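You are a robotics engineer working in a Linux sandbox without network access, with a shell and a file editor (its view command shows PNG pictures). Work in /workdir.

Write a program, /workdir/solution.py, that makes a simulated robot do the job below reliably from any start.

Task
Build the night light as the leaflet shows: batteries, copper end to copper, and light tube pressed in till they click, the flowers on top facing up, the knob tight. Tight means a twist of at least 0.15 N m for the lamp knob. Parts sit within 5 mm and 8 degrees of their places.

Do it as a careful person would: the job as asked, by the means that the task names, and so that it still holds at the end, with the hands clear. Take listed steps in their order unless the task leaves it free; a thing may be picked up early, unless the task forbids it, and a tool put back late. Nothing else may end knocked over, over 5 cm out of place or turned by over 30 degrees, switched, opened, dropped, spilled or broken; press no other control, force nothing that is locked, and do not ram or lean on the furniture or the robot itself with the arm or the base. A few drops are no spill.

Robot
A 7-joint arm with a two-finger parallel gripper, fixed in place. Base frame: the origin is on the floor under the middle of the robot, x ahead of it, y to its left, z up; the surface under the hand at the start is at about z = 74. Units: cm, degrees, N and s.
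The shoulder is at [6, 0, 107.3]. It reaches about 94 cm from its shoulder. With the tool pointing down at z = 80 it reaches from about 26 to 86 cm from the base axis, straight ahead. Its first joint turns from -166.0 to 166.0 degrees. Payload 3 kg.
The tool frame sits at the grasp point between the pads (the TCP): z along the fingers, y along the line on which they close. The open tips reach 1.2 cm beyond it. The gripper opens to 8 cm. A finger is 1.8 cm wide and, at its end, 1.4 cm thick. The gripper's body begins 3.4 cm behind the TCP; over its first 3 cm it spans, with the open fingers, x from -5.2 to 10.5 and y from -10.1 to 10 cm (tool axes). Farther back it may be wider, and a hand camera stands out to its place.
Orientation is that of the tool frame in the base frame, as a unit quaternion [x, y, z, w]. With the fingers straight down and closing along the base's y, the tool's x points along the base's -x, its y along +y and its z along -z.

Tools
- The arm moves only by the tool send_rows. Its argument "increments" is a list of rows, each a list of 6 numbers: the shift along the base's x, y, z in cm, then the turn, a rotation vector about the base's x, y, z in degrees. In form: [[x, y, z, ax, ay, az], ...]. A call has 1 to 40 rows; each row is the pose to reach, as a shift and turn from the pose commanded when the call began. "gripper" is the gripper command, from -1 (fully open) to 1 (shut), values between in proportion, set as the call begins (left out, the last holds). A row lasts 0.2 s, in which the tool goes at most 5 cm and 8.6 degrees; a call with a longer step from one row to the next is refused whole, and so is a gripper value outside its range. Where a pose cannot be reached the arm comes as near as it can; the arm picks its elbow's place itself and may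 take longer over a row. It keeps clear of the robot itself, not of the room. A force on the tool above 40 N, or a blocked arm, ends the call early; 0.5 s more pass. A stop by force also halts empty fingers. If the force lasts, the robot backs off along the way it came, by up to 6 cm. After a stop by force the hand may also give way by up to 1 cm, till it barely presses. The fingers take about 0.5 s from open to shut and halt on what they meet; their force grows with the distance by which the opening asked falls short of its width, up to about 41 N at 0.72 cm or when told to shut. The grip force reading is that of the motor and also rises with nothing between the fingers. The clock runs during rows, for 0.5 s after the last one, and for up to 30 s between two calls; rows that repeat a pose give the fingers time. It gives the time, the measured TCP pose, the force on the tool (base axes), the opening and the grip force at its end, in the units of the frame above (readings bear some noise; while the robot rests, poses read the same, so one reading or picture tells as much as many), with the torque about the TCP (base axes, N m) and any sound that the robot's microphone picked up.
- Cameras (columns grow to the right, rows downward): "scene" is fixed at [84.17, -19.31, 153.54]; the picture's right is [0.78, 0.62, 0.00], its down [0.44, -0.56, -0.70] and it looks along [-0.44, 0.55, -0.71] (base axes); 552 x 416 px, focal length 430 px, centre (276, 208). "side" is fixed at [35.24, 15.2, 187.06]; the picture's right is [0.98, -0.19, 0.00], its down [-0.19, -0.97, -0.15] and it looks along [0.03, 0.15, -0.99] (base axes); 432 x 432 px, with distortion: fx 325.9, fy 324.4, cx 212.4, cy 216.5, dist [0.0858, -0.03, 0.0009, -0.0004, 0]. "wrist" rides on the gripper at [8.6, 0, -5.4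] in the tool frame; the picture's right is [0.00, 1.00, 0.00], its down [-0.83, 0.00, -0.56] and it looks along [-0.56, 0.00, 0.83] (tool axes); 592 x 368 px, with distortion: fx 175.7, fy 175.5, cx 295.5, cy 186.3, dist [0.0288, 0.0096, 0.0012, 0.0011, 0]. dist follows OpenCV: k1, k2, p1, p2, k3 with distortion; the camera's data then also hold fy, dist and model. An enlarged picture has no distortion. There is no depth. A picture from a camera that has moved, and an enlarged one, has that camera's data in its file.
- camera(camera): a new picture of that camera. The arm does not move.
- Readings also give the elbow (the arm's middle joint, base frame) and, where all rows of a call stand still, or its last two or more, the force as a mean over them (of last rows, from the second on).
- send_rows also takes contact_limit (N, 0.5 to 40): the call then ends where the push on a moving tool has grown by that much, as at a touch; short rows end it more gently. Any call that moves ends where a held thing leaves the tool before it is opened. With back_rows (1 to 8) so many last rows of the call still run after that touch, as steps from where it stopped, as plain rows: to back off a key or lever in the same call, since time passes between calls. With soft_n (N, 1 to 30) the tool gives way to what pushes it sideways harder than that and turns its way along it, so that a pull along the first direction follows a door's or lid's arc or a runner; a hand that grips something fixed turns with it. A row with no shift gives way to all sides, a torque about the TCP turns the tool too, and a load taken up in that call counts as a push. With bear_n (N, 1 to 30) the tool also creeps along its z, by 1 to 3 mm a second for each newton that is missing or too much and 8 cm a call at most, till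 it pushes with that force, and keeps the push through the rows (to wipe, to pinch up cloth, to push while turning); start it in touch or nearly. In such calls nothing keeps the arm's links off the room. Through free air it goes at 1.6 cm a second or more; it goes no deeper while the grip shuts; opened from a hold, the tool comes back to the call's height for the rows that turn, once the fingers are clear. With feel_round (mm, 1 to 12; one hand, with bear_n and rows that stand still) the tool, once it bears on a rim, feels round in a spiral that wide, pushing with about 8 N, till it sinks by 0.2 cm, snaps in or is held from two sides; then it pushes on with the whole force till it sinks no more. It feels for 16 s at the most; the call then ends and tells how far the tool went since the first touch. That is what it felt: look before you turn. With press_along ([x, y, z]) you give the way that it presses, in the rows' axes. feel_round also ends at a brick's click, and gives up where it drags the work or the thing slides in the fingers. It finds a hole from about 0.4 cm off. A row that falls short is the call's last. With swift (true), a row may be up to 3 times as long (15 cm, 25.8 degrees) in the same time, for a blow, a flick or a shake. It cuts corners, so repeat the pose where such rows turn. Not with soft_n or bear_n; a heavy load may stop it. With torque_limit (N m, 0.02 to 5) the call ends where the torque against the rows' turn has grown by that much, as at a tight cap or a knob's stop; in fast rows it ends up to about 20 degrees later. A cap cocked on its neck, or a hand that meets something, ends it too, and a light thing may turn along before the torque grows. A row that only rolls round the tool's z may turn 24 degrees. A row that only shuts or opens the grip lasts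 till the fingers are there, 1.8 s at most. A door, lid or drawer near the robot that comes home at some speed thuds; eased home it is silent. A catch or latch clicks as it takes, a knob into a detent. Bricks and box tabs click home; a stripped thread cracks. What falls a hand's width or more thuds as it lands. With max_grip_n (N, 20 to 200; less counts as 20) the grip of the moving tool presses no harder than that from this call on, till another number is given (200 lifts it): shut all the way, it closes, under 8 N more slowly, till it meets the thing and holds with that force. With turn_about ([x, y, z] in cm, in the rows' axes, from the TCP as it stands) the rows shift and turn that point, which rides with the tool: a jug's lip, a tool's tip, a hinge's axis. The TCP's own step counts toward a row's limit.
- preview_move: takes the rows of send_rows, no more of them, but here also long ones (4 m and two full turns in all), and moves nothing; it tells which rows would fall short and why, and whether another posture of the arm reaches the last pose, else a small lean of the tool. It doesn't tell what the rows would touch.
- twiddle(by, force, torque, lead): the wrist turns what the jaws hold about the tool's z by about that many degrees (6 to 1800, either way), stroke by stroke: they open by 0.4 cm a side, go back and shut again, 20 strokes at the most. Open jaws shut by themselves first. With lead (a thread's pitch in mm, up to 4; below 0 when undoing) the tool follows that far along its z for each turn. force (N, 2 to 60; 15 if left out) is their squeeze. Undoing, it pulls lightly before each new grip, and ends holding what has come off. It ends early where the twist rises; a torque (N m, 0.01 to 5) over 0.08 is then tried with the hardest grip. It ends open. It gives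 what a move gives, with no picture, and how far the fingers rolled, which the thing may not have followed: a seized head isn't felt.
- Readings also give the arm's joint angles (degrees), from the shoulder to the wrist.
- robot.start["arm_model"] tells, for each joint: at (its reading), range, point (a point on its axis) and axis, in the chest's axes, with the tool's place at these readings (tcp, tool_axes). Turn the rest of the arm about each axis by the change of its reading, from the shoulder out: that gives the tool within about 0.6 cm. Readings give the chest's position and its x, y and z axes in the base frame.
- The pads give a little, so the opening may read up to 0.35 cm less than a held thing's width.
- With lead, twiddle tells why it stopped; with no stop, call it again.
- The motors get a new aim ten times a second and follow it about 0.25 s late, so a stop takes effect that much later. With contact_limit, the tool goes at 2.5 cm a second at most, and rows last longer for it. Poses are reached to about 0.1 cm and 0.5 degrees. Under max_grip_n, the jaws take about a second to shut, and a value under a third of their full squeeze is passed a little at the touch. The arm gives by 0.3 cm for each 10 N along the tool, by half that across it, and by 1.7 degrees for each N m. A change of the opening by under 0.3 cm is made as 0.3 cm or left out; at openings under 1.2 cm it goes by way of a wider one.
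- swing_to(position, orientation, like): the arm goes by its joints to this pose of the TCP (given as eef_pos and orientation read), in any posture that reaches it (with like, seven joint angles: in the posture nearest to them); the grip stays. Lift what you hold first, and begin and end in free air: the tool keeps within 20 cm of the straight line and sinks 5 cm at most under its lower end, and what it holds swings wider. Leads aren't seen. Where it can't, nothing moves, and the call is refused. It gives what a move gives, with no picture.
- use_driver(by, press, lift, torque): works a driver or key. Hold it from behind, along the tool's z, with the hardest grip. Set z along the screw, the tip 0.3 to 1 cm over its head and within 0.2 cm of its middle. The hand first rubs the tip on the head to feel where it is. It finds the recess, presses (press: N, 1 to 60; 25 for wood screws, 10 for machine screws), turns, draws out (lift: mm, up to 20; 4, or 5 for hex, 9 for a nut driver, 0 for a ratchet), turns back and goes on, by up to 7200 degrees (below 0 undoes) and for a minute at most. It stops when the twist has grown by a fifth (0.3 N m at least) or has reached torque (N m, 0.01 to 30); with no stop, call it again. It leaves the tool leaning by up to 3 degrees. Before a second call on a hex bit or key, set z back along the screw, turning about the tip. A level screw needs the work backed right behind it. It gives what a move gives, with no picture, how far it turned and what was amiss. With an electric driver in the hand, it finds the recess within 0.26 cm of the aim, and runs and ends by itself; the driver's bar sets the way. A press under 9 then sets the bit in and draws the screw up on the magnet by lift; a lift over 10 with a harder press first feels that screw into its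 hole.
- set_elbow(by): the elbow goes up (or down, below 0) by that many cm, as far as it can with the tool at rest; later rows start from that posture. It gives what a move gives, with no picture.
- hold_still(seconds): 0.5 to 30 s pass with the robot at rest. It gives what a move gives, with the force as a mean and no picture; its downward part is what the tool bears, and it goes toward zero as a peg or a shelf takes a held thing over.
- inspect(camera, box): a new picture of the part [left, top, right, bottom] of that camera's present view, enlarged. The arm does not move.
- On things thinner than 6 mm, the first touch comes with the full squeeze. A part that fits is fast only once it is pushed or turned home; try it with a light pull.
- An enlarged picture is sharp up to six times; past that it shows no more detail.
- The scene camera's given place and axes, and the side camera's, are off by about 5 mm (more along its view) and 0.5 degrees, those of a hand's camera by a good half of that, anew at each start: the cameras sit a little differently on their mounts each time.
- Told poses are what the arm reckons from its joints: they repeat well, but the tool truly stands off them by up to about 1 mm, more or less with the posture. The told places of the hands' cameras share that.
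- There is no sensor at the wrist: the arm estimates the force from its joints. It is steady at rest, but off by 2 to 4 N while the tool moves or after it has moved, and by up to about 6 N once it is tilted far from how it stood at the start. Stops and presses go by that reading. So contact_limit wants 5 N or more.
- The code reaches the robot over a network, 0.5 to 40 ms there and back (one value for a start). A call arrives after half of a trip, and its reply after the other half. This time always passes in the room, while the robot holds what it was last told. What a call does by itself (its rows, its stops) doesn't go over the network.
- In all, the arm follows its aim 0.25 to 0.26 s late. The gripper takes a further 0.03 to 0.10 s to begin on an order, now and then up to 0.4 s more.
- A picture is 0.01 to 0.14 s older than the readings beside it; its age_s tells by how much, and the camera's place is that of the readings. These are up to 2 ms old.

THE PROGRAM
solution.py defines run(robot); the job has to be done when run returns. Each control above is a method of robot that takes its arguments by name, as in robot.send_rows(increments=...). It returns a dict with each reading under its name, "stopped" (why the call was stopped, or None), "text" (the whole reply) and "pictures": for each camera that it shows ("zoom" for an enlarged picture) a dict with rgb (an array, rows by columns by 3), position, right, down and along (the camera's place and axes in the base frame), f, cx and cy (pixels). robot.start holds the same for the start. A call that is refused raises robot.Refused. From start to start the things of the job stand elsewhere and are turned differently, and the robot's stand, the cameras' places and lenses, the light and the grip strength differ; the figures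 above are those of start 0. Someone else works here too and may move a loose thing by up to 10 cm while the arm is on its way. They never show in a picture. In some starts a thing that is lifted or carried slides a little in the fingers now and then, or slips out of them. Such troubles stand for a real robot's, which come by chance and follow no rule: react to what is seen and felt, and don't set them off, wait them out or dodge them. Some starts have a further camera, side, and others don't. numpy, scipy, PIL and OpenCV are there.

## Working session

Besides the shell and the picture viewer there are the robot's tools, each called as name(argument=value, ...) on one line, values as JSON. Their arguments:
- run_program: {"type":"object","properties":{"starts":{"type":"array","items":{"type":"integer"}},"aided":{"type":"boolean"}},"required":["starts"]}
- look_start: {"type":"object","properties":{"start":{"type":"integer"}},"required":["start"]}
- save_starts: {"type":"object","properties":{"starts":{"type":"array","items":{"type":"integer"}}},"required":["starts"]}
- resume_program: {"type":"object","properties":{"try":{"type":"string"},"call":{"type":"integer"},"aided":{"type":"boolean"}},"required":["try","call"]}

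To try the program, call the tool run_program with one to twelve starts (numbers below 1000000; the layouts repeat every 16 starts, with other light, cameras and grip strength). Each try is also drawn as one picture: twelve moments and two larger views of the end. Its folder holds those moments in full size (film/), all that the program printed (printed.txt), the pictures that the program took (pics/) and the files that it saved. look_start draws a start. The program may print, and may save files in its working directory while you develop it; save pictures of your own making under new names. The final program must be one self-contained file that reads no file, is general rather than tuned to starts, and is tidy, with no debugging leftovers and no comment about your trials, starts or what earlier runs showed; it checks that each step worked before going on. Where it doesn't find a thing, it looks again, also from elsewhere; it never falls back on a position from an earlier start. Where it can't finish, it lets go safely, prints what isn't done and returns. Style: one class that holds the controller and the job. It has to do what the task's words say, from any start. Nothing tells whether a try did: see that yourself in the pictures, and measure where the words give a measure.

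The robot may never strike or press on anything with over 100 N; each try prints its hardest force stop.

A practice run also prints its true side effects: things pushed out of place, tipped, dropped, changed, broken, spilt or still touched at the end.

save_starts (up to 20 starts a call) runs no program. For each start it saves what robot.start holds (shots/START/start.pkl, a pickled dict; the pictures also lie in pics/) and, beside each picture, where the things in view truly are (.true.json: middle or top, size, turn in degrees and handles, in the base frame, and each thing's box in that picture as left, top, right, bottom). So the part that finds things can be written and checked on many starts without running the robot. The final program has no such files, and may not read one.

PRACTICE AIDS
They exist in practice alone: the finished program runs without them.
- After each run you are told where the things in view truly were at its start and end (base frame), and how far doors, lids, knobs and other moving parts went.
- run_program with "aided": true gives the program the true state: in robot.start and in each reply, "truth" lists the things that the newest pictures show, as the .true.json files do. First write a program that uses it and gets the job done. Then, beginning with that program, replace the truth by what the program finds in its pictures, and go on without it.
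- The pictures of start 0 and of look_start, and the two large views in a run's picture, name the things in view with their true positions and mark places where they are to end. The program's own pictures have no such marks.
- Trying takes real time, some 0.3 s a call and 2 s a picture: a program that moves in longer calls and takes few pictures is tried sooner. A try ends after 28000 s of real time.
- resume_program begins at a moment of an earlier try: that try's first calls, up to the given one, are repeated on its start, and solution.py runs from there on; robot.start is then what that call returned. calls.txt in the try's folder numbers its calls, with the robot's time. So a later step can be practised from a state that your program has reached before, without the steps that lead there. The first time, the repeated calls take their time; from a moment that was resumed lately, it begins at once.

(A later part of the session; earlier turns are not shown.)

```bash
cd /workdir && cat src/a_head.py src/b_parts.py
```

```text
"""Builds the night light: batteries, cover, light tube, five rings and discs, washer, knob.

Every part is found by its colour, measured by fitting its outline in enlarged pictures of the
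hand's camera, measured once more in the hand, and checked in its place before the next is fetched.
Lengths are cm, angles degrees, poses 4 x 4 matrices; a part's z is its axis of revolution.
"""
from contextlib import suppress
from itertools import chain, islice, product
from types import SimpleNamespace

import cv2
import numpy as np
from scipy.spatial.distance import cdist
from scipy.spatial.transform import Rotation

X, Y, Z = np.eye(3)
inv = np.linalg.inv

TABLE, MAT = 74.0, 74.8
SURE, PLAIN = 0.4, 0.62     # how sure a fit has to be to count, and to leave no doubt
KNOB_TORQUE = 0.25
STIFFNESS = 25.0            # of the arm, N per cm


# ---------------------------------------------------------------- geometry

def unit(v):
    v = np.asarray(v, float)
    return v / np.maximum(np.linalg.norm(v, axis=-1, keepdims=True), 1e-12)


def norm(v):
    return float(np.linalg.norm(v))


def angle(a, b):
    return float(np.degrees(np.arccos(np.clip(unit(a) @ unit(b), -1, 1))))


def heading(v):
    return float(np.degrees(np.arctan2(v[1], v[0])))


def turn(axis, degrees):
    return cv2.Rodrigues(unit(axis) * np.radians(degrees))[0]


def turn_onto(a, b):
    """The least rotation that takes the direction a to b."""
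    axis = np.cross(a, b)
    if norm(axis) < 1e-9:
        axis = np.cross(a, X if abs(unit(a)[0]) < 0.9 else Y)
    return turn(axis, angle(a, b))


def pose(rotation=None, place=(0, 0, 0)):
    T = np.eye(4)
    if rotation is not None:
        T[:3, :3] = rotation
    T[:3, 3] = place
    return T


def shifted(T, by):
    return pose(T[:3, :3], T[:3, 3] + by)


def turned(T, pivot, axis, degrees):
    R = turn(axis, degrees)
    return pose(R, pivot - R @ pivot) @ T


def nudged(T, x):
    """T shifted by x[:3] and turned by the rotation vector x[3:] (radians), in its own axes."""
    return T @ pose(cv2.Rodrigues(np.asarray(x[3:], float))[0], x[:3])


def carry(T, points):
    return np.asarray(points, float) @ T[:3, :3].T + T[:3, 3]


def circle(radius, height, count):
    a = np.linspace(0, 2 * np.pi, count, endpoint=False)
    return np.c_[radius * np.cos(a), radius * np.sin(a), np.full(count, height)]


def lattice(*sides):
    return np.array(list(product(*sides)), float)


def lines(segments, gap):
    """Points and tangents along straight edges."""
    runs = [np.linspace(a, b, int(norm(b - a) / gap) + 2) for a, b in np.array(segments, float)]
    return np.vstack(runs), np.vstack([np.tile(unit(run[1] - run[0]), (len(run), 1)) for run in runs])


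def frame(y, z, place):
    """The pose with these y and z axes."""
    return pose(np.column_stack([np.cross(y, z), y, z]), place)


def apart(A, B):
    """How far two poses are apart: the distance and the angle."""
    return norm(A[:3, 3] - B[:3, 3]), np.degrees(norm(cv2.Rodrigues(A[:3, :3] @ B[:3, :3].T)[0]))


def pointing_down(yaw):
    """The tool's axes with the fingers down and the hand's camera looking toward yaw."""
    return turn(Z, yaw) @ np.diag([-1.0, 1.0, -1.0])


# ---------------------------------------------------------------- the parts and the hand

def solid(*profile):
    """A solid of revolution. Corners are (radius, height, shows as a line), outer side going up."""
    corners = np.array(profile, float)
    rh = corners[:, :2]
    along = np.roll(rh, -1, axis=0) - rh
    low, high, radius = rh[:, 1].min(), rh[:, 1].max(), rh[:, 0].max()
    section = np.zeros((int((high - low) * 50) + 5, int(radius * 50) + 5), np.uint8)
    cv2.fillPoly(section, [np.round((rh - (0, low)) * 50 + (0, 2)).astype(np.int32)], 1)
    skin = [circle(r, h, max(1, int(9 * r))) for a, d in zip(rh, along)
            for r, h in a + np.outer(np.arange(0, 1, 0.7 / max(norm(d), 0.7)), d)]
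    return SimpleNamespace(rh=rh, lined=corners[:, 2] > 0, normals=unit(np.c_[along[:, 1], -along[:, 0]]),
                           low=low, high=high, radius=radius, skin=np.vstack(skin),
                           section=cv2.erode(section, np.ones((5, 5), np.uint8)))


RING = solid((0.85, -0.9, 1), (1.4, -0.88, 1), (1.4, 0.88, 1), (0.85, 0.9, 1), (0.75, 0.8, 1), (0.75, -0.8, 1))
BATTERY = solid((0, -2.5, 0), (0.7, -2.48, 1), (0.7, 0.9, 1), (0.7, 2.36, 1), (0, 2.38, 0))
COVER = solid((1.1, 0, 0), (5.9, 0, 0), (5.9, 2.1, 0), (5.83, 2.26, 0), (5.6, 2.36, 0), (1.8, 2.7, 0),
              (1.79, 3.82, 1), (1.1, 3.84, 1))
TUBE = solid((0, -12.4, 0), (0.5, -12.4, 0), (0.5, -11.2, 0), (1.3, -11.2, 0), (1.3, -11.0, 1), (0.7, -11.0, 1),
             (0.7, -1.7, 1), (0.7, -0.5, 0), (0.38, 0, 1), (0, 0, 0))
DISC = solid((0.75, -0.06, 1), (6.0, -0.06, 1), (6.0, 0.06, 1), (0.75, 0.06, 1))
WASHER = solid((0.8, -0.1, 1), (1.5, -0.1, 1), (1.5, 0.1, 1), (0.8, 0.1, 1))
KNOB = solid((0.7, -1.0, 1), (1.39, -1.0, 1), (1.39, 0.85, 0), (1.3, 0.95, 1), (0, 0.95, 0), (0, 0.6, 0), (0.7, 0.6, 0))
FOOT = solid((0, 0, 0), (6.1, 0, 0), (6.1, 1.55, 0), (1.05, 1.6, 0), (1.05, 5.48, 1), (0.7, 5.5, 1), (0.53, 5.33, 1),
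             (0.53, 4.2, 0), (0, 4.2, 0))

CLIP_EDGES = [((s * xa, ya, 1.8), (s * xb, yb, 1.8)) for s in (-1, 1) for xa, ya, xb, yb in (
    (2.25, -2.7, 2.25, 2.7), (4.35, -2.7, 4.35, 2.7), (2.35, -2.82, 4.25, -2.82), (2.35, 2.82, 4.25, 2.82))]


def lies(level, *tilts):
    """Ways to lie, each a rotation and the level of the coloured spot; tilts are (degrees, directions)."""
    return [(turn(Z, 360 * k / count) @ turn(Y, tilt), level) for tilt, count in tilts for k in range(count)]


def band(radius, *heights):
    return np.vstack([circle(radius, h, 10) for h in heights])


def kind(shape, colours, radius, anchor, ways, patches, **rest):
    """A kind of part. It is spotted as a patch of these colours and radius, round the height anchor on its axis.

    patches are points that must show certain colours; a disc's back has the colour back. It may be off its ways to
    lie by tilt and spin. The pads take it at the height grip, where it is width wide, and reach depth beyond.
    two_faced parts fit either way up; one that slides lies free on the table.
    """
    return SimpleNamespace(**{**dict(shape=shape, colours=colours, radius=radius, anchor=anchor * Z, ways=ways,
                                     patches=patches, segments=(), tilt=10, spin=0.01, grip=0.0, depth=0.6,
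                                     width=2 * shape.radius, two_faced=False, slides=False, back=None), **rest})


RING_COLOURS = ("red", "orange", "yellow", "green", "blue")
KINDS = {
    "foot": kind(FOOT, "black", 5.8, 1.6, [(turn(Z, a), 75.6) for a in range(0, 360, 8)],
                 [(circle(5.4, 1.6, 24), "black"),
                  (lattice((-3.6, -3, 3, 3.6), (-2.2, -1, 0, 1, 2.2), (1.8,)), "grey azure"),
                  (lattice((-3.3, 3.3), (3.3, 3.55, 3.8), (1.6,)), "red copper")],
                 segments=CLIP_EDGES, tilt=0.01, spin=6),
    "battery": kind(BATTERY, "azure", 0.9, -0.8, lies(75.4, (90, 24)),
                    [(band(0.3, -2, -1.2, -0.4, 0.3), "azure"), (band(0.3, 1.4, 2), "copper")],
                    depth=0.25, slides=True),
    "cover": kind(COVER, "white", 5.6, 2.0, lies(76.7, (0, 1), (7, 4)),
                  [(band(4, 2.3), "grey"), (band(5.3, 1.2), "grey")], tilt=5, grip=3.3, depth=0.5, width=3.55),
    "tube": kind(TUBE, "brass", 0.8, -0.9, lies(86.6, (0, 1)) + lies(75.5, (93, 36)),
                 [(band(0.3, -0.5, -1.2), "brass copper"), (band(0.3, -3, -5, -7, -9), "grey")],
                 tilt=3, grip=-3.1, width=1.4),
    "washer": kind(WASHER, "red", 1.4, 0, lies(75.9, (0, 1)) + lies(74.9, (0, 1)) + lies(75.4, (30, 4)),
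                   [(circle(1.15, 0, 20), "red")], tilt=6, depth=0.45, two_faced=True),
    "knob": kind(KNOB, "black", 1.4, 0, lies(75.7, (0, 1), (24, 4), (90, 6)), [(band(1.0, -0.6, 0.6), "black")],
                 grip=0.1, slides=True),
    "disc": kind(DISC, "red", 5.5, 0, lies(74.9, (0, 1), (10, 6)), [(band(5, 0), "red"), (band(2.5, 0), "red")],
                 tilt=4, depth=3.3, two_faced=True),
    "flower disc": kind(DISC, "black violet green", 5.5, 0, lies(74.9, (0, 1), (10, 6)),
                        [(band(5.5, 0), "black violet green")], tilt=4, depth=3.3, back="red"),
    **{f"{colour} ring": kind(RING, colour, 1.4, 0, lies(75.5, (0, 1), (24, 5), (90, 5)),
                              [(band(1.1, -0.6, 0.6), colour)], two_faced=True, slides=True)
       for colour in RING_COLOURS}}


def step(name, kind, height, rest=0.0):
    """A step of the leaflet: the part belongs at height over the foot's bottom, and first rests by rest above that."""
    return SimpleNamespace(name=name, sort=kind, kind=KINDS[kind], height=height, rest=rest)


STEPS = [step("first battery", "battery", 2.58, 0.8), step("second battery", "battery", 2.58, 0.8),
         step("cover", "cover", 1.6), step("tube", "tube", 16.75, 0.1),
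         *(part for k, colour in enumerate(RING_COLOURS) for part in (
             step(f"{colour} ring", f"{colour} ring", 6.66 + 1.92 * k),
             step(f"mirror disc {k + 1}", "disc", 7.62 + 1.92 * k) if k < 4
             else step("flower disc", "flower disc", 15.3))),
         step("washer", "washer", 15.46), step("knob", "knob", 16.58, 0.8)]
STEP = {part.name: part for part in STEPS}
DISCS = [part.name for part in STEPS if part.kind.shape is DISC]


def lamp_kind(count):
    """The lamp as it shows after that many steps: its top wide part and what stands on that."""
    if count < 3:
        return KINDS["foot"]
    wide = max(i for i in range(count) if STEPS[i].kind.shape.radius > 5)
    base, top = STEPS[wide].kind, STEPS[wide].height + STEPS[wide].kind.shape.high
    if base.shape is COVER:
        profile = [(0, 0, 0), (6.1, 0, 0), (6.1, 1.55, 0)] + [(r, h + 1.6, r < 1.795) for r, h in COVER.rh[1:-1]]
    else:
        profile = [(0, top - 0.12, 0), (6, top - 0.12, 0), (6, top, 1)]
    for part in STEPS[wide + 1:count]:
        shape = part.kind.shape
        radius, height = (1.3, 5.75) if part.sort == "tube" else (shape.radius, part.height + shape.high)
        profile, top = profile + [(radius, top, 1), (radius, height, 1)], height
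    if count == 3:
        profile += [(1.05, 5.45, 1), (1.05, 5.5, 1), (0.7, 5.5, 1), (0.53, 5.33, 1), (0.53, 4.2, 0), (0, 4.2, 0)]
    elif top < 16:
        profile += [(0.7, top, 1), (0.7, max(15.05, top + 0.01), 1), (0.7, 16.25, 0), (0.38, 16.75, 1), (0, 16.75, 0)]
    else:
        profile += [(0, top, 0)]
    anchor = np.mean([part.height for part in STEPS[:count] if part.kind is base]) + base.anchor[2]
    return kind(solid(*profile), base.colours, base.radius, anchor, lies(TABLE + anchor, (0, 1)),
                [(points + STEPS[wide].height * Z, colours) for points, colours in base.patches], tilt=0.01)


# The leaflet's board: its frame has its origin amid the lower edge, y up the page and z toward the reader.
LEAFLET = np.array([(-21, 0, -0.5), (21, 32.3, 0)])
LEAFLET_LEAN = turn(X, 55)
DISC_LEVEL, DISC_SPACING = 81.2, 5.6

# The hand's camera in the tool frame, as it is told; the true one is measured against the pads.
MOUNT = pose(np.array([[0, -0.8269, -0.5624], [1, 0, 0], [0, -0.5624, 0.8269]]), (8.6, 0, -5.43))

PAD_EDGES = [((0.875, 4.948, -0.5), (0.875, 4.948, 0.65)), ((0.875, 5.435, -0.5), (0.875, 5.435, 0.65)),
             ((0.8, 4.82, -0.63), (-0.7, 4.82, -0.63)), ((0.875, 4.85, 0.927), (0.875, 4.1, 0.907)),
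             ((-0.875, 4.75, -0.605), (-0.875, 4.1, -0.605))]

FINGER = [((-0.9, 0, -0.6), (0.9, 1.47, 1.2)), ((-1.0, 0.9, -1.0), (1.0, 1.72, -0.6)),
          ((-1.05, 0.9, -1.5), (1.05, 2.1, -1.0)), ((-1.2, 1.2, -3.4), (1.2, 2.7, -1.5))]
BODY = [((-2.2, -10.2, -6), (2.2, 10.2, -3.4)), ((-3.2, -10.3, -11.5), (3.2, 10.3, -6)),
        ((-5.4, -1.8, -8.5), (-3, 1.8, -4.5)), ((-4.6, -9.3, -16), (4.6, 10, -11)),
        ((3, -0.7, -10), (8, 0.7, -6.3)), ((7, -1.5, -8.6), (10.8, 1.5, -4.8))]


def bounds(shape):
    return np.array([(-shape.radius, -shape.radius, shape.low), (shape.radius, shape.radius, shape.high)])


def extent(shape, T):
    """The middle of a solid that stands at T, and half its larger measure."""
    return carry(T, (shape.low + shape.high) / 2 * Z), max(shape.radius, (shape.high - shape.low) / 2)


def hand_boxes(width):
    """Boxes (low corner, high corner) in the tool frame: eight for the fingers, then the body's."""
    right = np.array(FINGER, float) + (0, width / 2, 0)
    left = np.sort(right * (1, -1, 1), axis=1)
    return np.concatenate([right, left, BODY])
```

```bash
cd /workdir && cat src/g_job.py
```

```text
# ---------------------------------------------------------------- the job

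class NightLight:
    """The controller and the job. A step that goes wrong raises RuntimeError and is begun again."""

    def __init__(self, robot):
        self.robot, self.reading, self.arm = robot, robot.start, arm_of(robot.start)
        self.fix, self.gain, self.bias, self.lens = np.eye(4), np.ones(3), np.zeros(3), None
        self.lamp = self.leaflet = self.slots = None
        self.loose, self.last_seen = {}, {}     # parts that wait: their poses, and where they last were
        self.built = []                         # poses of the parts in the lamp, in the foot's frame
        self.cleared = []                       # parts that were put out of another's way
        self.homes, self.holders = {}, {}       # poses of parts in their stands and slots, and points on those
        self.held = self.in_hand = None         # the step whose part is held, and its pose in the tool frame
        self.taken_at = self.taken_from = None  # the tool's pose when it took that part, and the part's
        self.put_at = self.seat = None          # the same where it is put in the lamp
        self.clicked, self.misses = False, []   # whether that part has clicked home; grasps that did not work

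    # ------------------------------------------------------------ moving

    @property
    def tool(self):
        return pose(Rotation.from_quat(self.reading["orientation"]).as_matrix(), self.reading["eef_pos"] + self.bias)

    @property
    def joints(self):
        return np.array(self.reading["joint angles"])

    def call(self, control, **arguments):
        """Works a control and notes a click or a lost part. Returns why the call was stopped, if it was."""
        self.reading = getattr(self.robot, control)(**arguments)
        stopped = self.reading["stopped"] or ""
        self.clicked |= any(sound in str(self.reading.get("heard", "")) for sound in ("snap", "click"))
        if self.held and ("left the tool" in stopped
                          or self.reading["width"] < 0.6 * span(self.held.kind, self.in_hand) - 0.1):
            self.last_seen[self.held.name], self.held = self.tool @ self.in_hand, None
            raise RuntimeError("it slipped out of the fingers")
        return stopped

    def move(self, goal, stride=4.0, touch=None):
        """Goes straight to goal. With touch (N) it stops at a contact, and tells whether it met none."""
        shift = goal[:3, 3] - self.tool[:3, 3]
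        spin = np.degrees(cv2.Rodrigues(goal[:3, :3] @ self.tool[:3, :3].T)[0][:, 0])
        count = min(40, int(max(norm(shift) / stride, norm(spin) / 7)) + 1)
        rows = np.outer(np.arange(1, count + 1) / count, np.r_[shift, spin]).tolist()
        stopped = self.call("send_rows", increments=rows, **({"contact_limit": touch} if touch else {}))
        if stopped and not touch:
            raise RuntimeError(f"the arm was stopped ({stopped})")
        return not stopped

    def feel(self, goal, stride=0.4):
        """Goes gently to goal, unless a contact stops it twice at one place. Tells whether it got there."""
        stop = None
        for _ in range(4):
            if self.move(goal, stride, touch=6):
                return True
            if stop is not None and apart(self.tool, stop)[0] < 0.3:
                break
            stop = self.tool
        return False

    def settle(self, goal):
        """Goes to goal and takes out what the arm falls short."""
        for _ in range(2):
            self.move(goal, 2.0)
            distance, degrees = apart(self.tool, goal)
            if distance < 0.1 and degrees < 0.6:
                return
        if distance > 0.25 or degrees > 1.5:
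            raise RuntimeError("the hand does not get where it should")

    def push(self, rest):
        """How much harder the tool presses down than when the force read rest."""
        return self.reading["force"][2] - rest

    def ease_off(self, rest):
        self.call("send_rows", increments=[[0, 0, max(0, self.push(rest)) / STIFFNESS, 0, 0, 0]])

    def open(self, width):
        self.held = None
        self.call("send_rows", increments=[[0] * 6], gripper=float(np.clip(1 - width / 4, -1, 1)))

    def shut(self, force):
        self.call("send_rows", increments=[[0] * 6], gripper=1.0, max_grip_n=force)

    def swing(self, joints, splits=3):
        """Goes to a posture by the joints, in legs that stay near a straight line. Tells whether there was a way."""
        path = np.array([arm_at(self.arm, q)[0][:3, 3] for q in np.linspace(self.joints, joints, 9)])
        bent = (np.linalg.norm(path - np.linspace(path[0], path[-1], 9), axis=1).max() > 12
                or path[:, 2].min() < path[[0, -1], 2].min() - 3)
        if not (bent and splits):
            goal = arm_at(self.arm, joints)[0]
            with suppress(self.robot.Refused):
                stopped = self.call("swing_to", position=goal[:3, 3].tolist(), like=joints.tolist(),
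                                    orientation=Rotation.from_matrix(goal[:3, :3]).as_quat().tolist())
                if stopped:
                    raise RuntimeError(f"the arm was stopped ({stopped})")
                return True
        return splits > 0 and self.swing((self.joints + joints) / 2, splits - 1) and self.swing(joints, splits - 1)

    def obstacles(self, but=None):
        """Points on all that is known to stand on the table."""
        clouds = [np.zeros((0, 3)), *self.holders.values()]
        clouds += [carry(T, STEP[name].kind.shape.skin) for name, T in self.loose.items() if name != but]
        if self.lamp is not None:
            clouds.append(carry(self.lamp, FOOT.skin))
            clouds += [carry(self.lamp @ T, part.kind.shape.skin) for part, T in zip(STEPS, self.built)]
        if self.seat is not None and not self.held:
            clouds.append(carry(self.seat, STEPS[len(self.built)].kind.shape.skin))
        if self.leaflet is not None:
            clouds.append(carry(self.leaflet, lattice(np.linspace(-21.7, 21.7, 36), np.linspace(0, 33, 27), (0.6,))))
        return np.vstack(clouds)

    def summit(self, T, radius):
        """The height of the tallest thing within radius of the upright through T."""
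        points = self.obstacles()
        return points[np.linalg.norm((points - T[:3, 3])[:, :2], axis=1) < radius, 2].max(initial=MAT + 2)

    def room(self, points, joints):
        """The least room round the arm, the hand and what it holds, in this posture."""
        tool, boxes = arm_at(self.arm, joints)[0], hand_boxes(self.reading["width"])
        gaps = [box_gap(points, tool, boxes), arm_gap(points, self.arm, joints), lowest(tool, boxes) - MAT - 2]
        if self.held:
            T, shape = tool @ self.in_hand, self.held.kind.shape
            gaps += [part_gap(points, T, shape), carry(T, shape.skin)[:, 2].min() - MAT - 2]
        return min(gaps)

    def is_clear(self, points, start, end, widening):
        """Whether the way by the joints has 3 cm of room, or near its ends about as much as they have."""
        length = apart(arm_at(self.arm, start)[0], arm_at(self.arm, end)[0])[0] + np.abs(end - start).max() / 4
        first, last = self.room(points, start), self.room(points, end)
        for s in np.linspace(0, 1, int(length / 2.5) + 3)[1:-1]:
            needed = min(3, 0.7 * first + widening * length * s, 0.7 * last + widening * length * (1 - s))
            if self.room(points, start + s * (end - start)) < needed - 0.05:
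                return False
        return True

    def reach(self, goal):
        """Goes to goal by the joints, rising first and coming down last as far as is needed. Tells whether it could."""
        joints, points = joints_for(self.arm, goal), self.obstacles()
        if joints is None:
            return False
        ends = []
        for q in (self.joints, joints):
            T = arm_at(self.arm, q)[0]
            inward = unit((self.arm.points[0] - T[:3, 3]) * (1, 1, 0))
            lifts = [(up + back, joints_for(self.arm, shifted(T, up * Z + back * inward), q))
                     for up, back in ((6, 0), (12, 0), (6, 5), (12, 8), (18, 4), (18, 16), (24, 24))
                     if T[2, 3] + up < 122]
            ends.append([(0, q)] + [(cost + 5, via) for cost, via in lifts
                                    if via is not None and self.is_clear(points, q, via, 0)])
        for (rise, first), (sink, last) in sorted(product(*ends), key=lambda pair: pair[0][0] + pair[1][0]):
            if self.is_clear(points, first, last, 0.25):
                return all(self.swing(q) for q in [first] * (rise > 0) + [last] + [joints] * (sink > 0))
        return False

    def travel(self, goal):
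        """Goes to goal by the joints; where there is no way, it tries once more from higher up."""
        if self.reach(goal):
            return
        higher = shifted(self.tool, 8 * Z)
        if higher[2, 3] < 112 and in_reach(self.arm, higher):
            self.move(higher)
        if not self.reach(goal):
            raise RuntimeError("there is no clear way for the arm")

    def go(self, goal):
        """Goes to goal in a straight line if it is near, else by the joints."""
        distance, degrees = apart(self.tool, goal)
        if distance < 7 and degrees < 22:
            self.move(goal, 2.0)
        else:
            self.travel(goal)

    # ------------------------------------------------------------ looking

    def look(self, place=None, half=None):
        """A view from the hand's camera, whole or enlarged to half (cm) round a place."""
        if place is None:
            picture = self.robot.camera(camera="wrist")["pictures"]["wrist"]
            self.lens = make_view(picture, self.fix, self.gain)
        else:
            self.lens.pose = self.tool @ MOUNT @ self.fix
            fraction = 2 * half * pixels_per_cm(self.lens, place) / self.lens.size[1]
            reach = self.lens.size / 2 * np.clip(fraction, 1 / 6, 0.9)
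            middle = np.clip(project(self.lens, place), reach, self.lens.size - reach)
            picture = self.robot.inspect(camera="wrist", box=[*(middle - reach), *(middle + reach)])["pictures"]["zoom"]
        view = make_view(picture, self.fix, self.gain)
        tool = view.told @ inv(MOUNT)
        self.bias = tool[:3, 3] - self.reading["eef_pos"]
        view.screens.append((tool, hand_boxes(self.reading["width"])[:10]))
        if self.leaflet is not None:
            view.screens.append((self.leaflet, [LEAFLET + [(-1.5, 1, 0), (1.5, 2, 0)]]))
        return view

    def station(self, bearing, radius=50, yaw=0, lean=0):
        """A pose high over the table from which the hand's camera overlooks that bearing; the tool leans outward."""
        R = turn(Z, bearing) @ turn(Y, -lean) @ pointing_down(yaw)
        return pose(R, self.arm.points[0] * (1, 1, 0) + turn(Z, bearing) @ (radius, 0, 108))

    def bearing(self, T):
        return heading(T[:3, 3] - self.arm.points[0])

    def visit(self, goals):
        """Goes to each of the goals that the arm can get to, and yields there."""
        return (goal for goal in goals if self.reach(goal))

    def tour(self, bearing, offsets=(-28, 28, 0, -42, 42)):
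        return self.visit(self.station(bearing + offset) for offset in offsets)

    def viewpoints(self, place, distance):
        """Poses from which the hand's camera has a free view of the place, from different sides."""
        points, bearing = self.obstacles(), heading(place - self.arm.points[0])
        for yaw in (0, 45, -45, 90, -90, 135, -135):
            R = pointing_down(bearing + yaw)
            for far in (distance, distance + 8, distance + 16):
                goal = pose(R, place - R @ carry(MOUNT, far * Z))
                joints = joints_for(self.arm, goal)
                if joints is not None and self.room(points, joints) > 3 and not hidden(points, goal, place + Z):
                    yield goal
                    break

    def calibrate(self, bearing):
        """Measures the colour cast of the hand's camera, and its true place against the open pads."""
        self.open(8)
        for _ in self.tour(bearing, (0, -15, 15, -30)):
            self.fix, self.gain = np.eye(4), colour_gain(self.robot.camera(camera="wrist")["pictures"]["wrist"])
            self.look()
            self.fix, sure = camera_fix(self.look(carry(self.tool, 0.2 * Z), 4.1))
            if sure > 0.7:
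                return
        raise RuntimeError("the hand's camera does not show the pads clearly")

    def candidates(self, view, kind, middle, half):
        """Spots in the view that may be a part of this kind, leaving out what shows of the known parts."""
        known = [(T, STEP[name].kind.shape) for name, T in self.loose.items()]
        if self.lamp is not None:
            known += [(self.lamp, FOOT), *((self.lamp @ T, part.kind.shape) for part, T in zip(STEPS, self.built))]
        eye, levels = view.pose[:3, 3], {}
        for _, level in kind.ways:
            levels.setdefault(round(level / 4), level)
        return [spot for level in levels.values()
                for spot in spots(view, np.r_[middle[:2], level], half, kind.colours, kind.radius)
                if all(part_gap(spot + np.outer(np.arange(0, 20, 0.1), unit(eye - spot)), T, shape) > 0.08
                       for T, shape in known)]

    def spot(self, wide, kind, half=45):
        """The pose of a part of this kind that shows within half (cm) of the wide view's middle, or None."""
        found = [(None, SURE + 0.1)]
        for rough in self.candidates(wide, kind, at_height(wide, wide.centre - (0, 20), MAT), half):
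            view = self.look(rough, 2.5 + 0.6 * max(2 * kind.shape.radius, 1.6 * (kind.shape.high - kind.shape.low)))
            near = spots(view, rough, 3 * kind.radius + 3, kind.colours, kind.radius)
            found += [recognise(view, kind, spot) for spot in near if norm(spot - rough) < 1 + kind.radius]
            if max(sure for _, sure in found) > PLAIN:
                break
        return max(found, key=lambda f: f[1])[0]

    def remember(self, name, T):
        """Notes a part's pose; one that stands nearly upright is upright."""
        kind = STEP[name].kind
        if kind.two_faced and kind.shape is not DISC and T[2, 2] < 0:
            T = T @ pose(turn(X, 180))
        if angle(T[:3, 2], Z) < kind.tilt / 2:
            T = pose(turn_onto(T[:3, 2], Z) @ T[:3, :3], T[:3, 3])
        self.loose[name] = self.last_seen[name] = T
        if name in ("tube", "washer"):
            radius, top = (1.6, 76.2) if name == "tube" else (0.6, 75.0)
            self.holders.setdefault(name, circle(radius, top, 12) + T[:3, 3] * (1, 1, 0))
        home = self.homes.get(name, T)
        if name in self.holders and angle(T[:3, 2], home[:3, 2]) < 4 and apart(T, home)[0] < 1.5:
            self.homes[name] = T

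    def spot_parts(self, names, half=45):
        wide = self.look()
        for name in names:
            T = self.spot(wide, STEP[name].kind, half)
< truncated lines 279-621 >
...n (down[0], tool, along[-1])]
            if all(q is not None and strain(self.arm, q) < 2 and arm_gap(points, self.arm, q) > 1.2 for q in postures):
                return tool, 1.15 * way
        return None

    def shove(self, part):
        """Pushes the part to where it has more room."""
        T = self.loose.pop(part.name)
        stands = part.kind.shape is DISC or (part.sort == "tube" and T[2, 2] > 0.7)
        plan = None if stands else self.plan_shove(part, T)
        if plan is None:
            raise RuntimeError("there is no way to take it")
        tool, way = plan
        self.loose[part.name] = T
        self.shut(200)
        self.travel(backed(tool, 9))
        self.last_seen[part.name] = shifted(self.loose.pop(part.name), 0.7 * way)
        if self.feel(tool):
            self.feel(shifted(tool, way), 0.3)
        self.move(backed(self.tool, 9), 2.0)

    def make_room(self, part):
        """Frees the part: moves waiting discs near it to the rack's empty front slots, or a neighbour, or pushes it."""
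        T, waiting = self.loose[part.name], [name for name in DISCS if name in self.loose]
        moves = [(name, slot) for name, slot in zip(waiting, self.slots) if apart(self.homes[name], slot)[0] > 3]
        if part.kind.shape is not DISC and any(apart(self.loose[name], T)[0] < 22 for name, _ in moves):
            for name, slot in moves:
                self.fetch(STEP[name])
                self.homes[name] = slot
                self.set_down()
        elif other := self.neighbour(part):
            self.cleared.append(other.name)
            self.fetch(other)
            self.set_down()
        else:
            self.shove(part)

    def close_in(self, part):
        """Brings the open hand before the part, which has to lie still in two views. Returns the grasp."""
        name, near = part.name, None
        for _ in range(8):
            sought = name not in self.loose
            if sought:
                self.search(name)
            rough = self.plan_grasp(part, self.loose[name], near)
            if rough is None:
                if sought:
                    self.make_room(part)
                else:
                    del self.loose[name]
                continue
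            self.open(rough.opening)
            self.misses.append(rough.tool)
            if part.kind.shape is DISC:
                self.go(shifted(backed(rough.tool, 6), 9 * self.loose[name][:3, 2]))
            else:
                self.go(backed(rough.tool, 9))
            near = self.misses.pop()
            grasp = self.remeasure(name, True) and self.plan_grasp(part, self.loose[name], near)
            if not grasp or np.any(np.greater(apart(grasp.tool, near), (2.5, 20))):
                continue
            if grasp.opening != rough.opening:
                self.open(grasp.opening)
            before, hover = self.loose[name], backed(grasp.tool, max(3.5, part.kind.depth + 1.5))
            self.move(backed(grasp.tool, 6 if part.kind.shape is DISC else 8.5))
            if grasp.room < 1 and not self.feel(hover):
                self.misses.append(grasp.tool)
            else:
                self.settle(hover)
                if self.remeasure(name, False) and apart(self.loose[name], before)[0] < 0.5:
                    return shifted(grasp.tool, carry(self.loose[name] - before, part.kind.grip * Z))
            self.move(backed(grasp.tool, 9))
        raise RuntimeError("the hand does not get to where it can take it")

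    def fetch(self, part):
        """Takes the part and lifts it clear."""
        self.seat, self.clicked = None, False
        grasp = self.close_in(part)
        self.misses.append(grasp)
        self.move(backed(grasp, max(2.2, part.kind.depth + 0.5)))
        if not self.feel(grasp) and apart(self.tool, grasp)[0] > min(part.kind.depth, 1) + 0.25:
            raise RuntimeError("something is in the way of the fingers")
        in_hand = squared(part.kind, inv(self.tool) @ self.loose[part.name])
        self.shut(25 if part.sort == "washer" else 200)
        if not -0.45 < self.reading["width"] - span(part.kind, in_hand) < 0.55:
            raise RuntimeError("the fingers did not close on it as they should")
        self.misses.pop()
        self.held, self.in_hand, self.taken_at, self.taken_from = part, in_hand, self.tool, self.loose.pop(part.name)
        self.move(shifted(self.tool, 3 * Z), 0.7)
        self.move(shifted(self.tool, 3 * Z))

    def bring(self, part):
        """Carries the part over its place and measures it and the lamp from there. Returns the plan to put it."""
        plan, settled, doubts, failures = None, False, 0, 0
        for count in range(7):
            plan = self.plan_placing(part, self.in_hand, berth_in_lamp(part, self.lamp, self.built), plan and plan.tool)
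            if plan is None:
                raise RuntimeError("it cannot be placed as it is held")
            if settled:
                return plan
            self.go(shifted(overlooking(plan.berth, plan.tool), (count % 3 - 1) * Z))
            slid, before = self.measure_held(), self.lamp
            doubts += slid is None
            if doubts > 1:
                raise RuntimeError("it does not show clearly in the fingers")
            if self.measure_lamp():
                settled = slid is not None and slid < 0.35 and apart(self.lamp, before)[0] < 1.5
            elif (failures := failures + 1) > 1:
                if part.sort == "cover":    # it fills the camera's view
                    self.set_down()
                self.find_lamp(self.bearing(self.lamp))
                if not self.held:
                    break
        raise RuntimeError("it did not come to rest over the lamp")

    def sway_down(self, depth, sway):
        """Goes down by depth in small circles, so that a rim slips over another. Tells whether nothing held it up."""
        rest = self.reading["force"][2]
        for drop in np.diff(np.linspace(0, depth, int(depth / 0.35) + 2)):
            circling = np.vstack([circle(sway, 0, 6), (0, 0, 0)]) - np.outer(np.arange(1, 8) / 7, drop * Z)
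            if self.call("send_rows", increments=np.pad(circling, ((0, 0), (0, 3))).tolist()) or self.push(rest) > 7:
                self.ease_off(rest)
                return False
        return True

    def lower(self, plan, sway):
        """Lowers the held part into its berth, swaying it past each rim that it meets. Tells whether it got in."""
        def height():
            return (self.tool - plan.tool)[2, 3]

        if norm((self.tool - plan.tool)[:2, 3]) > 1.5:
            self.move(shifted(plan.tool, height() * Z))
        self.move(shifted(plan.tool, (plan.berth.entry + 1.2) * Z), 2.0)
        mouth, low_enough = plan.berth.mouth, plan.release + 0.25
        for approach in (self.settle, self.move, self.move):
            approach(shifted(plan.tool, (max(mouth, plan.release) + 0.3) * Z))
            if not self.sway_down(height() - max(plan.release, mouth - 0.9), sway):
                break
            if height() > low_enough - 0.1:
                self.move(shifted(plan.tool, plan.release * Z), 0.3, touch=6)
            mouth = height()
            if mouth < low_enough:
                break
        return height() < max(low_enough, plan.berth.enough)

    def put(self, planner):
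        """Puts the held part where planner() plans it, swaying more after each miss."""
        for sway in (0.15, 0.22, 0.32):
            if self.lower(planner(), sway):
                return
            self.rise()
        raise RuntimeError("it does not go into its place")

    def rise(self):
        """Goes straight up till the fingers and what they hold are clear of all that stands near."""
        tool = self.tool
        low = carry(tool @ self.in_hand, self.held.kind.shape.skin)[:, 2].min() if self.held else np.inf
        rise = min(self.summit(tool, 9) + 4.5 - min(low, tool[2, 3]), 20)
        if rise > 0.5:
            self.move(shifted(tool, rise * Z), 2.0)

    def let_go(self):
        """Opens the fingers a little and draws them clear."""
        self.open(max(1.25, self.reading["width"] + 1.1))
        if self.tool[2, 2] > -0.6:
            self.move(backed(self.tool, 4.2), 0.7)
        self.rise()

    def set_down(self):
        """Puts the held part aside, to be taken anew."""
        part, self.seat = self.held, None
        self.rise()
        plan = self.plan_aside(part)
        self.travel(shifted(plan.tool, (plan.berth.entry + 5) * Z))
        self.put(lambda: plan)
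        self.remember(part.name, plan.seat)
        self.let_go()

    # ------------------------------------------------------------ the steps

    def press(self, floor, most):
        """Presses down till a click is heard, with most (N) at most and no lower than floor, and eases off again."""
        rest = self.reading["force"][2]
        for _ in range(12):
            if self.clicked or self.push(rest) > most or self.tool[2, 3] < floor:
                break
            if self.call("send_rows", increments=[[0, 0, -k / 8, 0, 0, 0] for k in (1, 2)]):
                break
        self.ease_off(rest)

    def press_battery(self, part):
        """Presses the battery in the clip's mouth home with the shut fingertips, more on an end that is higher."""
        self.let_go()
        along = self.seat[:3, 2] * np.sign(self.seat[:3, 2] @ self.put_at[:3, 1])
        down = unit(np.cross(along, np.cross(self.put_at[:3, 2], along)))
        for _ in range(2):
            T = self.seated(part, part.rest)
            if T is None:
                raise RuntimeError("it does not lie in its clip")
            place = carry(T, np.clip(6 * T[2, 2], -1, 1) * Z)
            tips = backed(frame(along, down, [*place[:2], self.seat[2, 3]]), 1.9)
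            self.go(shifted(tips, 5 * Z))
            self.shut(200)
            self.settle(shifted(tips, Z))
            self.press(tips[2, 3] - 0.25, 22)
            self.rise()
            if self.clicked:
                return

    def hold_from_above(self, part, T):
        """Takes the upright part at T squarely from above, unless it is held that way."""
        grasp = pose(pointing_down(self.bearing(T)), carry(T, (part.kind.grip + 1.2 - part.kind.depth) * Z))
        if not self.held or angle(self.tool[:3, 2], -Z) > 4 or norm((self.tool - grasp)[:2, 3]) > 0.35:
            self.let_go()
            self.open(part.kind.width + 1.8)
            self.go(backed(grasp, 7))
            self.settle(backed(grasp, 4.5))
            if not self.feel(grasp):
                raise RuntimeError("something is in the way of the fingers")
            self.shut(200)

    def screw_knob(self):
        """Turns the knob down its thread and tightens it."""
        self.held = None
        for _ in range(4):
            if "torque" in self.call("twiddle", by=900, force=15, torque=KNOB_TORQUE, lead=1.5):
                return
        raise RuntimeError("it does not get tight")

    def fasten(self, part, T):
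        """Presses or screws home the part that rests at T, if it is one that needs it."""
        if part.sort == "knob":
            self.hold_from_above(part, T)
            self.screw_knob()
        elif part.rest and not self.clicked:
            if part.sort == "battery":
                self.press_battery(part)
            else:
                self.hold_from_above(part, T)
                self.press(self.tool[2, 3] - 1.0, 28)
            if not self.clicked:
                self.loose[part.name], self.seat, self.held = T, None, None
                raise RuntimeError("it did not click")

    def seated(self, part, above=0.0):
        """The part's pose if it shows in its seat, or by at most that much above it. Looks from up to four sides."""
        shape, place = part.kind.shape, inv(self.lamp) @ self.seat
        top = np.r_[self.seat[:2, 3], self.summit(self.seat, 2)]
        for moved in chain([None], islice(self.visit(self.viewpoints(top, 22)), 3)):
            if moved is not None and shape.radius < 5 and self.measure_lamp():
                self.seat = self.lamp @ place
            view = self.look(extent(shape, self.seat)[0], max(shape.radius + 2.5, -0.6 * shape.low))
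            T, sure = measure([view], part.kind, [shifted(self.seat, rise * Z) for rise in {0, above}], 0.25)
            off = (T - self.seat)[:3, 3]
            if sure > SURE and norm(off[:2]) < 0.6 and -0.45 < off[2] < above + 0.45:
                return T
        return None

    def do(self, part):
        """One step of the leaflet. A part that got to its place before a mishap is not fetched again."""
        def planner():
            plan = self.bring(part)
            self.put_at, self.seat = plan.tool, plan.seat
            return plan

        T = None if self.seat is None else self.seated(part, part.rest)
        if T is None:
            self.fetch(part)
            if part.sort == "tube":
                self.free_ring(STEPS[len(self.built) + 1])
            self.put(planner)
            T = self.last_seen[part.name] = shifted(self.seat, part.rest * Z)
        self.fasten(part, T)
        self.let_go()
        if not self.clicked and self.seated(part) is None:
            raise RuntimeError("it does not sit in its place")
        self.built.append(inv(self.lamp) @ self.seat)
        self.seat = None

    def recover(self):
        """Gets the hand free after a mishap."""
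        if self.held:
            self.set_down()
        else:
            self.let_go()

    def attempt(self, name, work, *arguments, tries=7):
        """Tries a piece of work till it succeeds, and tells whether it did."""
        for count in range(tries):
            try:
                if count:
                    self.recover()
                work(*arguments)
                return True
            except (RuntimeError, ValueError, cv2.error, self.robot.Refused) as trouble:
                print(f"{name}: {trouble}")
        return False

    def give_up(self):
        """Leaves the hand empty and clear; a part that finds no place is lowered where it was taken."""
        if not self.attempt("letting go", self.recover, tries=1) and self.held:
            self.reach(shifted(self.taken_at, 8 * Z))
            self.move(shifted(self.tool, (TABLE - self.tool[2, 3]) * Z), 1.0, touch=6)
            self.let_go()

    def withdraw(self):
        """Leaves the hand empty and away from the lamp."""
        self.give_up()
        next(self.tour(self.bearing(self.tool), (0, -20, 20)), None)

    def build(self):
        if self.attempt("survey", self.survey, tries=3):
            all(self.attempt(part.name, self.do, part) for part in STEPS[len(self.built):])
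        self.attempt("withdrawing", self.withdraw, tries=1)
        missing = [part.name for part in STEPS[len(self.built):]]
        print(f"Not done: {', '.join(missing)}." if missing else "The night light is built.")


def run(robot):
    NightLight(robot).build()
```

```bash
cd /workdir && cat src/f_plan.py; grep "===" runs/042_start143/log.txt; ls runs | tail -30
```

```text
def strain(arm, joints):
    """How awkward a posture is: elbow aside, arm stretched, or a joint near its end."""
    spare = np.minimum(joints - arm.range[:, 0], arm.range[:, 1] - joints)
    return abs(joints[2]) / 20 + max(0, 62 - joints[3]) / 15 + np.maximum(0, 25 - spare).sum() / 15


# ---------------------------------------------------------------- room to move

def box_gap(points, T, boxes):
    """The least distance (5 at most) from the points to boxes that stand in the frame T; below 0 within them."""
    local = (points - T[:3, 3]) @ T[:3, :3]
    local = local[np.all((local > boxes[:, 0].min(0) - 5) & (local < boxes[:, 1].max(0) + 5), axis=1)]
    out = np.maximum(boxes[:, :1] - local, local - boxes[:, 1:])
    clear = np.maximum(out, 0)
    gap = np.sqrt(np.einsum("ijk,ijk->ij", clear, clear).min(initial=25))
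    return float(gap if gap > 0 else out.max(-1).min())


def part_gap(points, T, shape):
    """The least distance from the points to the cylinder round a part."""
    x, y, z = carry(inv(T), points).T
    beyond = np.maximum(np.maximum(shape.low - z, z - shape.high), 0)
    return float(np.hypot(np.maximum(np.hypot(x, y) - shape.radius, 0), beyond).min(initial=5))


def arm_gap(points, arm, joints):
    balls = arm_balls(arm, joints)
    return float(min((cdist(points, balls[:, :3]) - balls[:, 3]).min(initial=5),
                     (balls[:, 2] - balls[:, 3]).min() - MAT))


def lowest(T, boxes):
    return float(T[2, 3] + (boxes * T[2, :3]).min(1).sum(1).min())


def within(points, place, distance):
    return points[np.linalg.norm(points - place, axis=1) < distance]


def hidden(points, tool, place, margin=1.6):
    """Whether some of the points stand between the hand's camera and the place."""
    way = (tool @ MOUNT)[:3, 3] - place
    along = (points - place) @ unit(way)
    aside = np.linalg.norm(points - place - along[:, None] * unit(way), axis=1)
    return bool(np.any((along > 1.5) & (along < norm(way)) & (aside < margin)))


def backed(tool, by):
    return shifted(tool, -by * tool[:3, 2])


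def span(kind, in_hand):
    """How far the part keeps the pads apart, held by its faces or by its sides."""
    return kind.shape.high - kind.shape.low if abs(in_hand[1, 2]) > 0.7 else kind.width


def squared(kind, in_hand):
    """The part's pose in the tool frame once the pads have squared it and drawn it to their middle."""
    middle = carry(in_hand, kind.grip * Z)
    axis = np.sign(in_hand[1, 2]) * Y if abs(in_hand[1, 2]) > 0.7 else unit(in_hand[:3, 2] * (1, 0, 1))
    R = turn_onto(in_hand[:3, 2], axis) @ in_hand[:3, :3]
    return pose(R, middle * (1, 0, 1) - R @ (kind.grip * Z))


def grip_depth(kind):
    """How far beyond the TCP the gripped point of the part's axis lies."""
    return (kind.shape.radius if kind.shape is DISC else 0) + 1.2 - kind.depth


JITTERS = np.random.default_rng(0).uniform((-0.25, -0.15, -0.3, -0.05, -0.05, -0.09),
                                           (0.25, 0.15, 0, 0.05, 0.05, 0.09), (300, 6))


def grasps(kind, T):
    """Ways to take the part from above, plainest first: each its awkwardness, tool pose, opening and gripped point.

    In the awkward ones the closing pads tip the part a little, push it to their middle, or take a battery near one end.
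    """
    axis, ways = T[:3, 2], []
    if kind.shape is DISC or kind.shape is BATTERY:
        level = unit(axis * (1, 1, 1 if kind.shape is DISC else 0.5))
        ways += [(abs(pitch) / 15, y, turn(y, pitch) @ unit(y * y[2] - Z), 0)
                 for y in (level, -level) for pitch in range(-48, 49, 6)]
    if kind.shape is not DISC:
        up = axis if axis[2] > 0 else -axis
        across = unit(np.cross(up, Z)) if up[2] < 0.99 else T[:3, 0]
        for spin, pitch in product(range(0, 360, 10), range(-135, 136, 5)):
            y, fine = turn(up, spin) @ across, pitch % 10 + spin % 20 > 0
            z = turn(y, pitch) @ -up
            if z[2] < -0.65:
                awkward = min(abs(pitch), angle(z, -Z) + 10) / 15 + 0.4 * fine
                ways.append((awkward, y, z, 0))
                if kind.shape is BATTERY and not fine:
                    ways += [(awkward + 1, y, z, along) for along in (-2.3, -1.4, 1.4, 2.3)]
    radius = kind.shape.radius if kind.shape is DISC else 0
    variants = list(product((0, -7, 7, -14, 14), (0, -2, 2)[:1 + 2 * kind.slides], (1.8, 0.8)))
    extras = [abs(roll) / 4 + 1.2 * abs(aside) + 0.8 * (spare < 1) for roll, aside, spare in variants]
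    costs = np.add.outer([way[0] for way in ways], extras)
    for i, k in zip(*np.unravel_index(np.argsort(costs, axis=None), costs.shape)):
        (_, y, z, along), (roll, aside, spare) = ways[i], variants[k]
        middle = carry(T, (kind.grip + along) * Z)
        depth = grip_depth(kind) - 0.25 * (kind.shape is BATTERY and abs(y @ axis) < 0.5)
        tool = turned(frame(y, z, middle + aside * y - depth * z), middle - radius * Z, np.cross(y, z), roll)
        opening = span(kind, inv(tool) @ T) + 2 * abs(aside) + (4 * radius + 2) * np.sin(np.radians(abs(roll))) + spare
        if opening <= 8 and tool[2, 2] < -0.65:
            yield costs[i, k], tool, max(1.3, opening), middle


def berth(seats, entry, **rest):
    """Where a part may be put: poses that are all the same to it, and heights above them.

    At entry the part comes level with what stands round, at mouth it may meet a rim, and at rest it comes to rest.
    From highest down it may be let go, and if it sticks below enough it is in. The tool's z rises by steepest at most.
    The part may have to be held by_faces, and aside from the berth for the camera to see that. With a dip the hand
    is raised by that angle about the part, which makes room for the lower finger.
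    """
    return SimpleNamespace(**{**dict(seats=seats, entry=entry, mouth=entry, rest=0.0, highest=0.3, enough=0.0,
                                     steepest=0.3, by_faces=False, aside=0.0, dip=0.0), **rest})


def overlooking(berth, tool):
    """The pose from which the berth is measured before the part goes in with the tool at that pose."""
    return shifted(tool, (berth.entry + 5) * Z - berth.aside * unit(tool[:3, 0] * (1, 1, 0)))


def spun(T, two_faced=False, step=10):
    return [T @ pose(turn(Z, spin) @ turn(X, flip))
            for flip in (0, 180)[:1 + two_faced] for spin in range(0, 360, step)]


def berth_in_lamp(part, lamp, built):
    """The part's place in the lamp; built are the poses of the parts that are there already."""
    if part.sort == "battery":
        clips = [side for side in (-1, 1) if not (built and built[0][0, 3] * side > 0)]
        seats = [T for side in clips for T in spun(lamp @ pose(turn(X, -90), (3.3 * side, 0, part.height)), step=5)]
        return berth(seats, 3.6, mouth=1.6, rest=part.rest, highest=part.rest, steepest=-0.9, by_faces=True)
    seats = spun(lamp @ pose(None, part.height * Z), part.kind.two_faced)
    entry = (5.5 if len(built) < 4 else 16.75) - part.kind.shape.low - part.height
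    if len(built) < 4 or part.rest:
        return berth(seats, entry, rest=part.rest, highest=part.rest, aside=7.0 * (part.sort == "cover"))
    return berth(seats, entry, highest=entry - 0.45, enough=entry - 1.2, dip=7.0 * (part.sort == "flower disc"))


def berth_at_home(kind, home):
    """The slot, stand or peg that a part came in. A disc may reach its bottom early, having slid in the fingers."""
    seats = spun(home, kind.two_faced, 4)
    if kind.shape is DISC:
        return berth(seats, 1.6 + kind.depth, enough=kind.depth, steepest=-0.6)
    return berth(seats, 1.4, highest=0.6, enough=0.6)


def berth_on_table(kind, place, tilt):
    """A free place on the table, with the part's axis tilted from the upright by that much."""
    ways = [turn(Z, yaw) @ turn(Y, tilt) for yaw in range(0, 360, 45 if tilt else 360)]
    height = TABLE - (kind.shape.skin @ ways[0][2]).min()
    seats = [T for R in ways for T in spun(pose(R, [*place[:2], height]), kind.two_faced, 15)]
    return berth(seats, 2.0, mouth=0.0, enough=0.8, steepest=-0.6)
=== do first battery (state 39)
=== do second battery (state 99)
=== do cover (state 162)
=== do tube (state 187)
=== do red ring (state 215)
=== do mirror disc 1 (state 251)
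=== do orange ring (state 314)
=== do mirror disc 2 (state 339)
=== do yellow ring (state 371)
=== do mirror disc 3 (state 401)
=== do green ring (state 429)
=== do mirror disc 4 (state 454)
=== do blue ring (state 483)
=== do flower disc (state 509)
=== recover (state 521)
=== do flower disc (state 522)
=== recover (state 529)
=== do flower disc (state 530)
=== recover (state 537)
=== do flower disc (state 538)
=== recover (state 545)
=== do flower disc (state 546)
=== recover (state 553)
=== do flower disc (state 554)
=== recover (state 561)
=== do flower disc (state 562)
=== recover (state 569)
035_start83
035_start84
035_start85
035_start86
035_start88
035_start90
035_start92
035_start93
035_start94
035_start95
036_start112
036_start113
036_start114
036_start115
036_start116
036_start117
036_start118
036_start119
036_start120
036_start121
036_start122
036_start123
037_start122
038_start122
039_start122
040_start122
041_start113
042_start130
042_start141
042_start143
```

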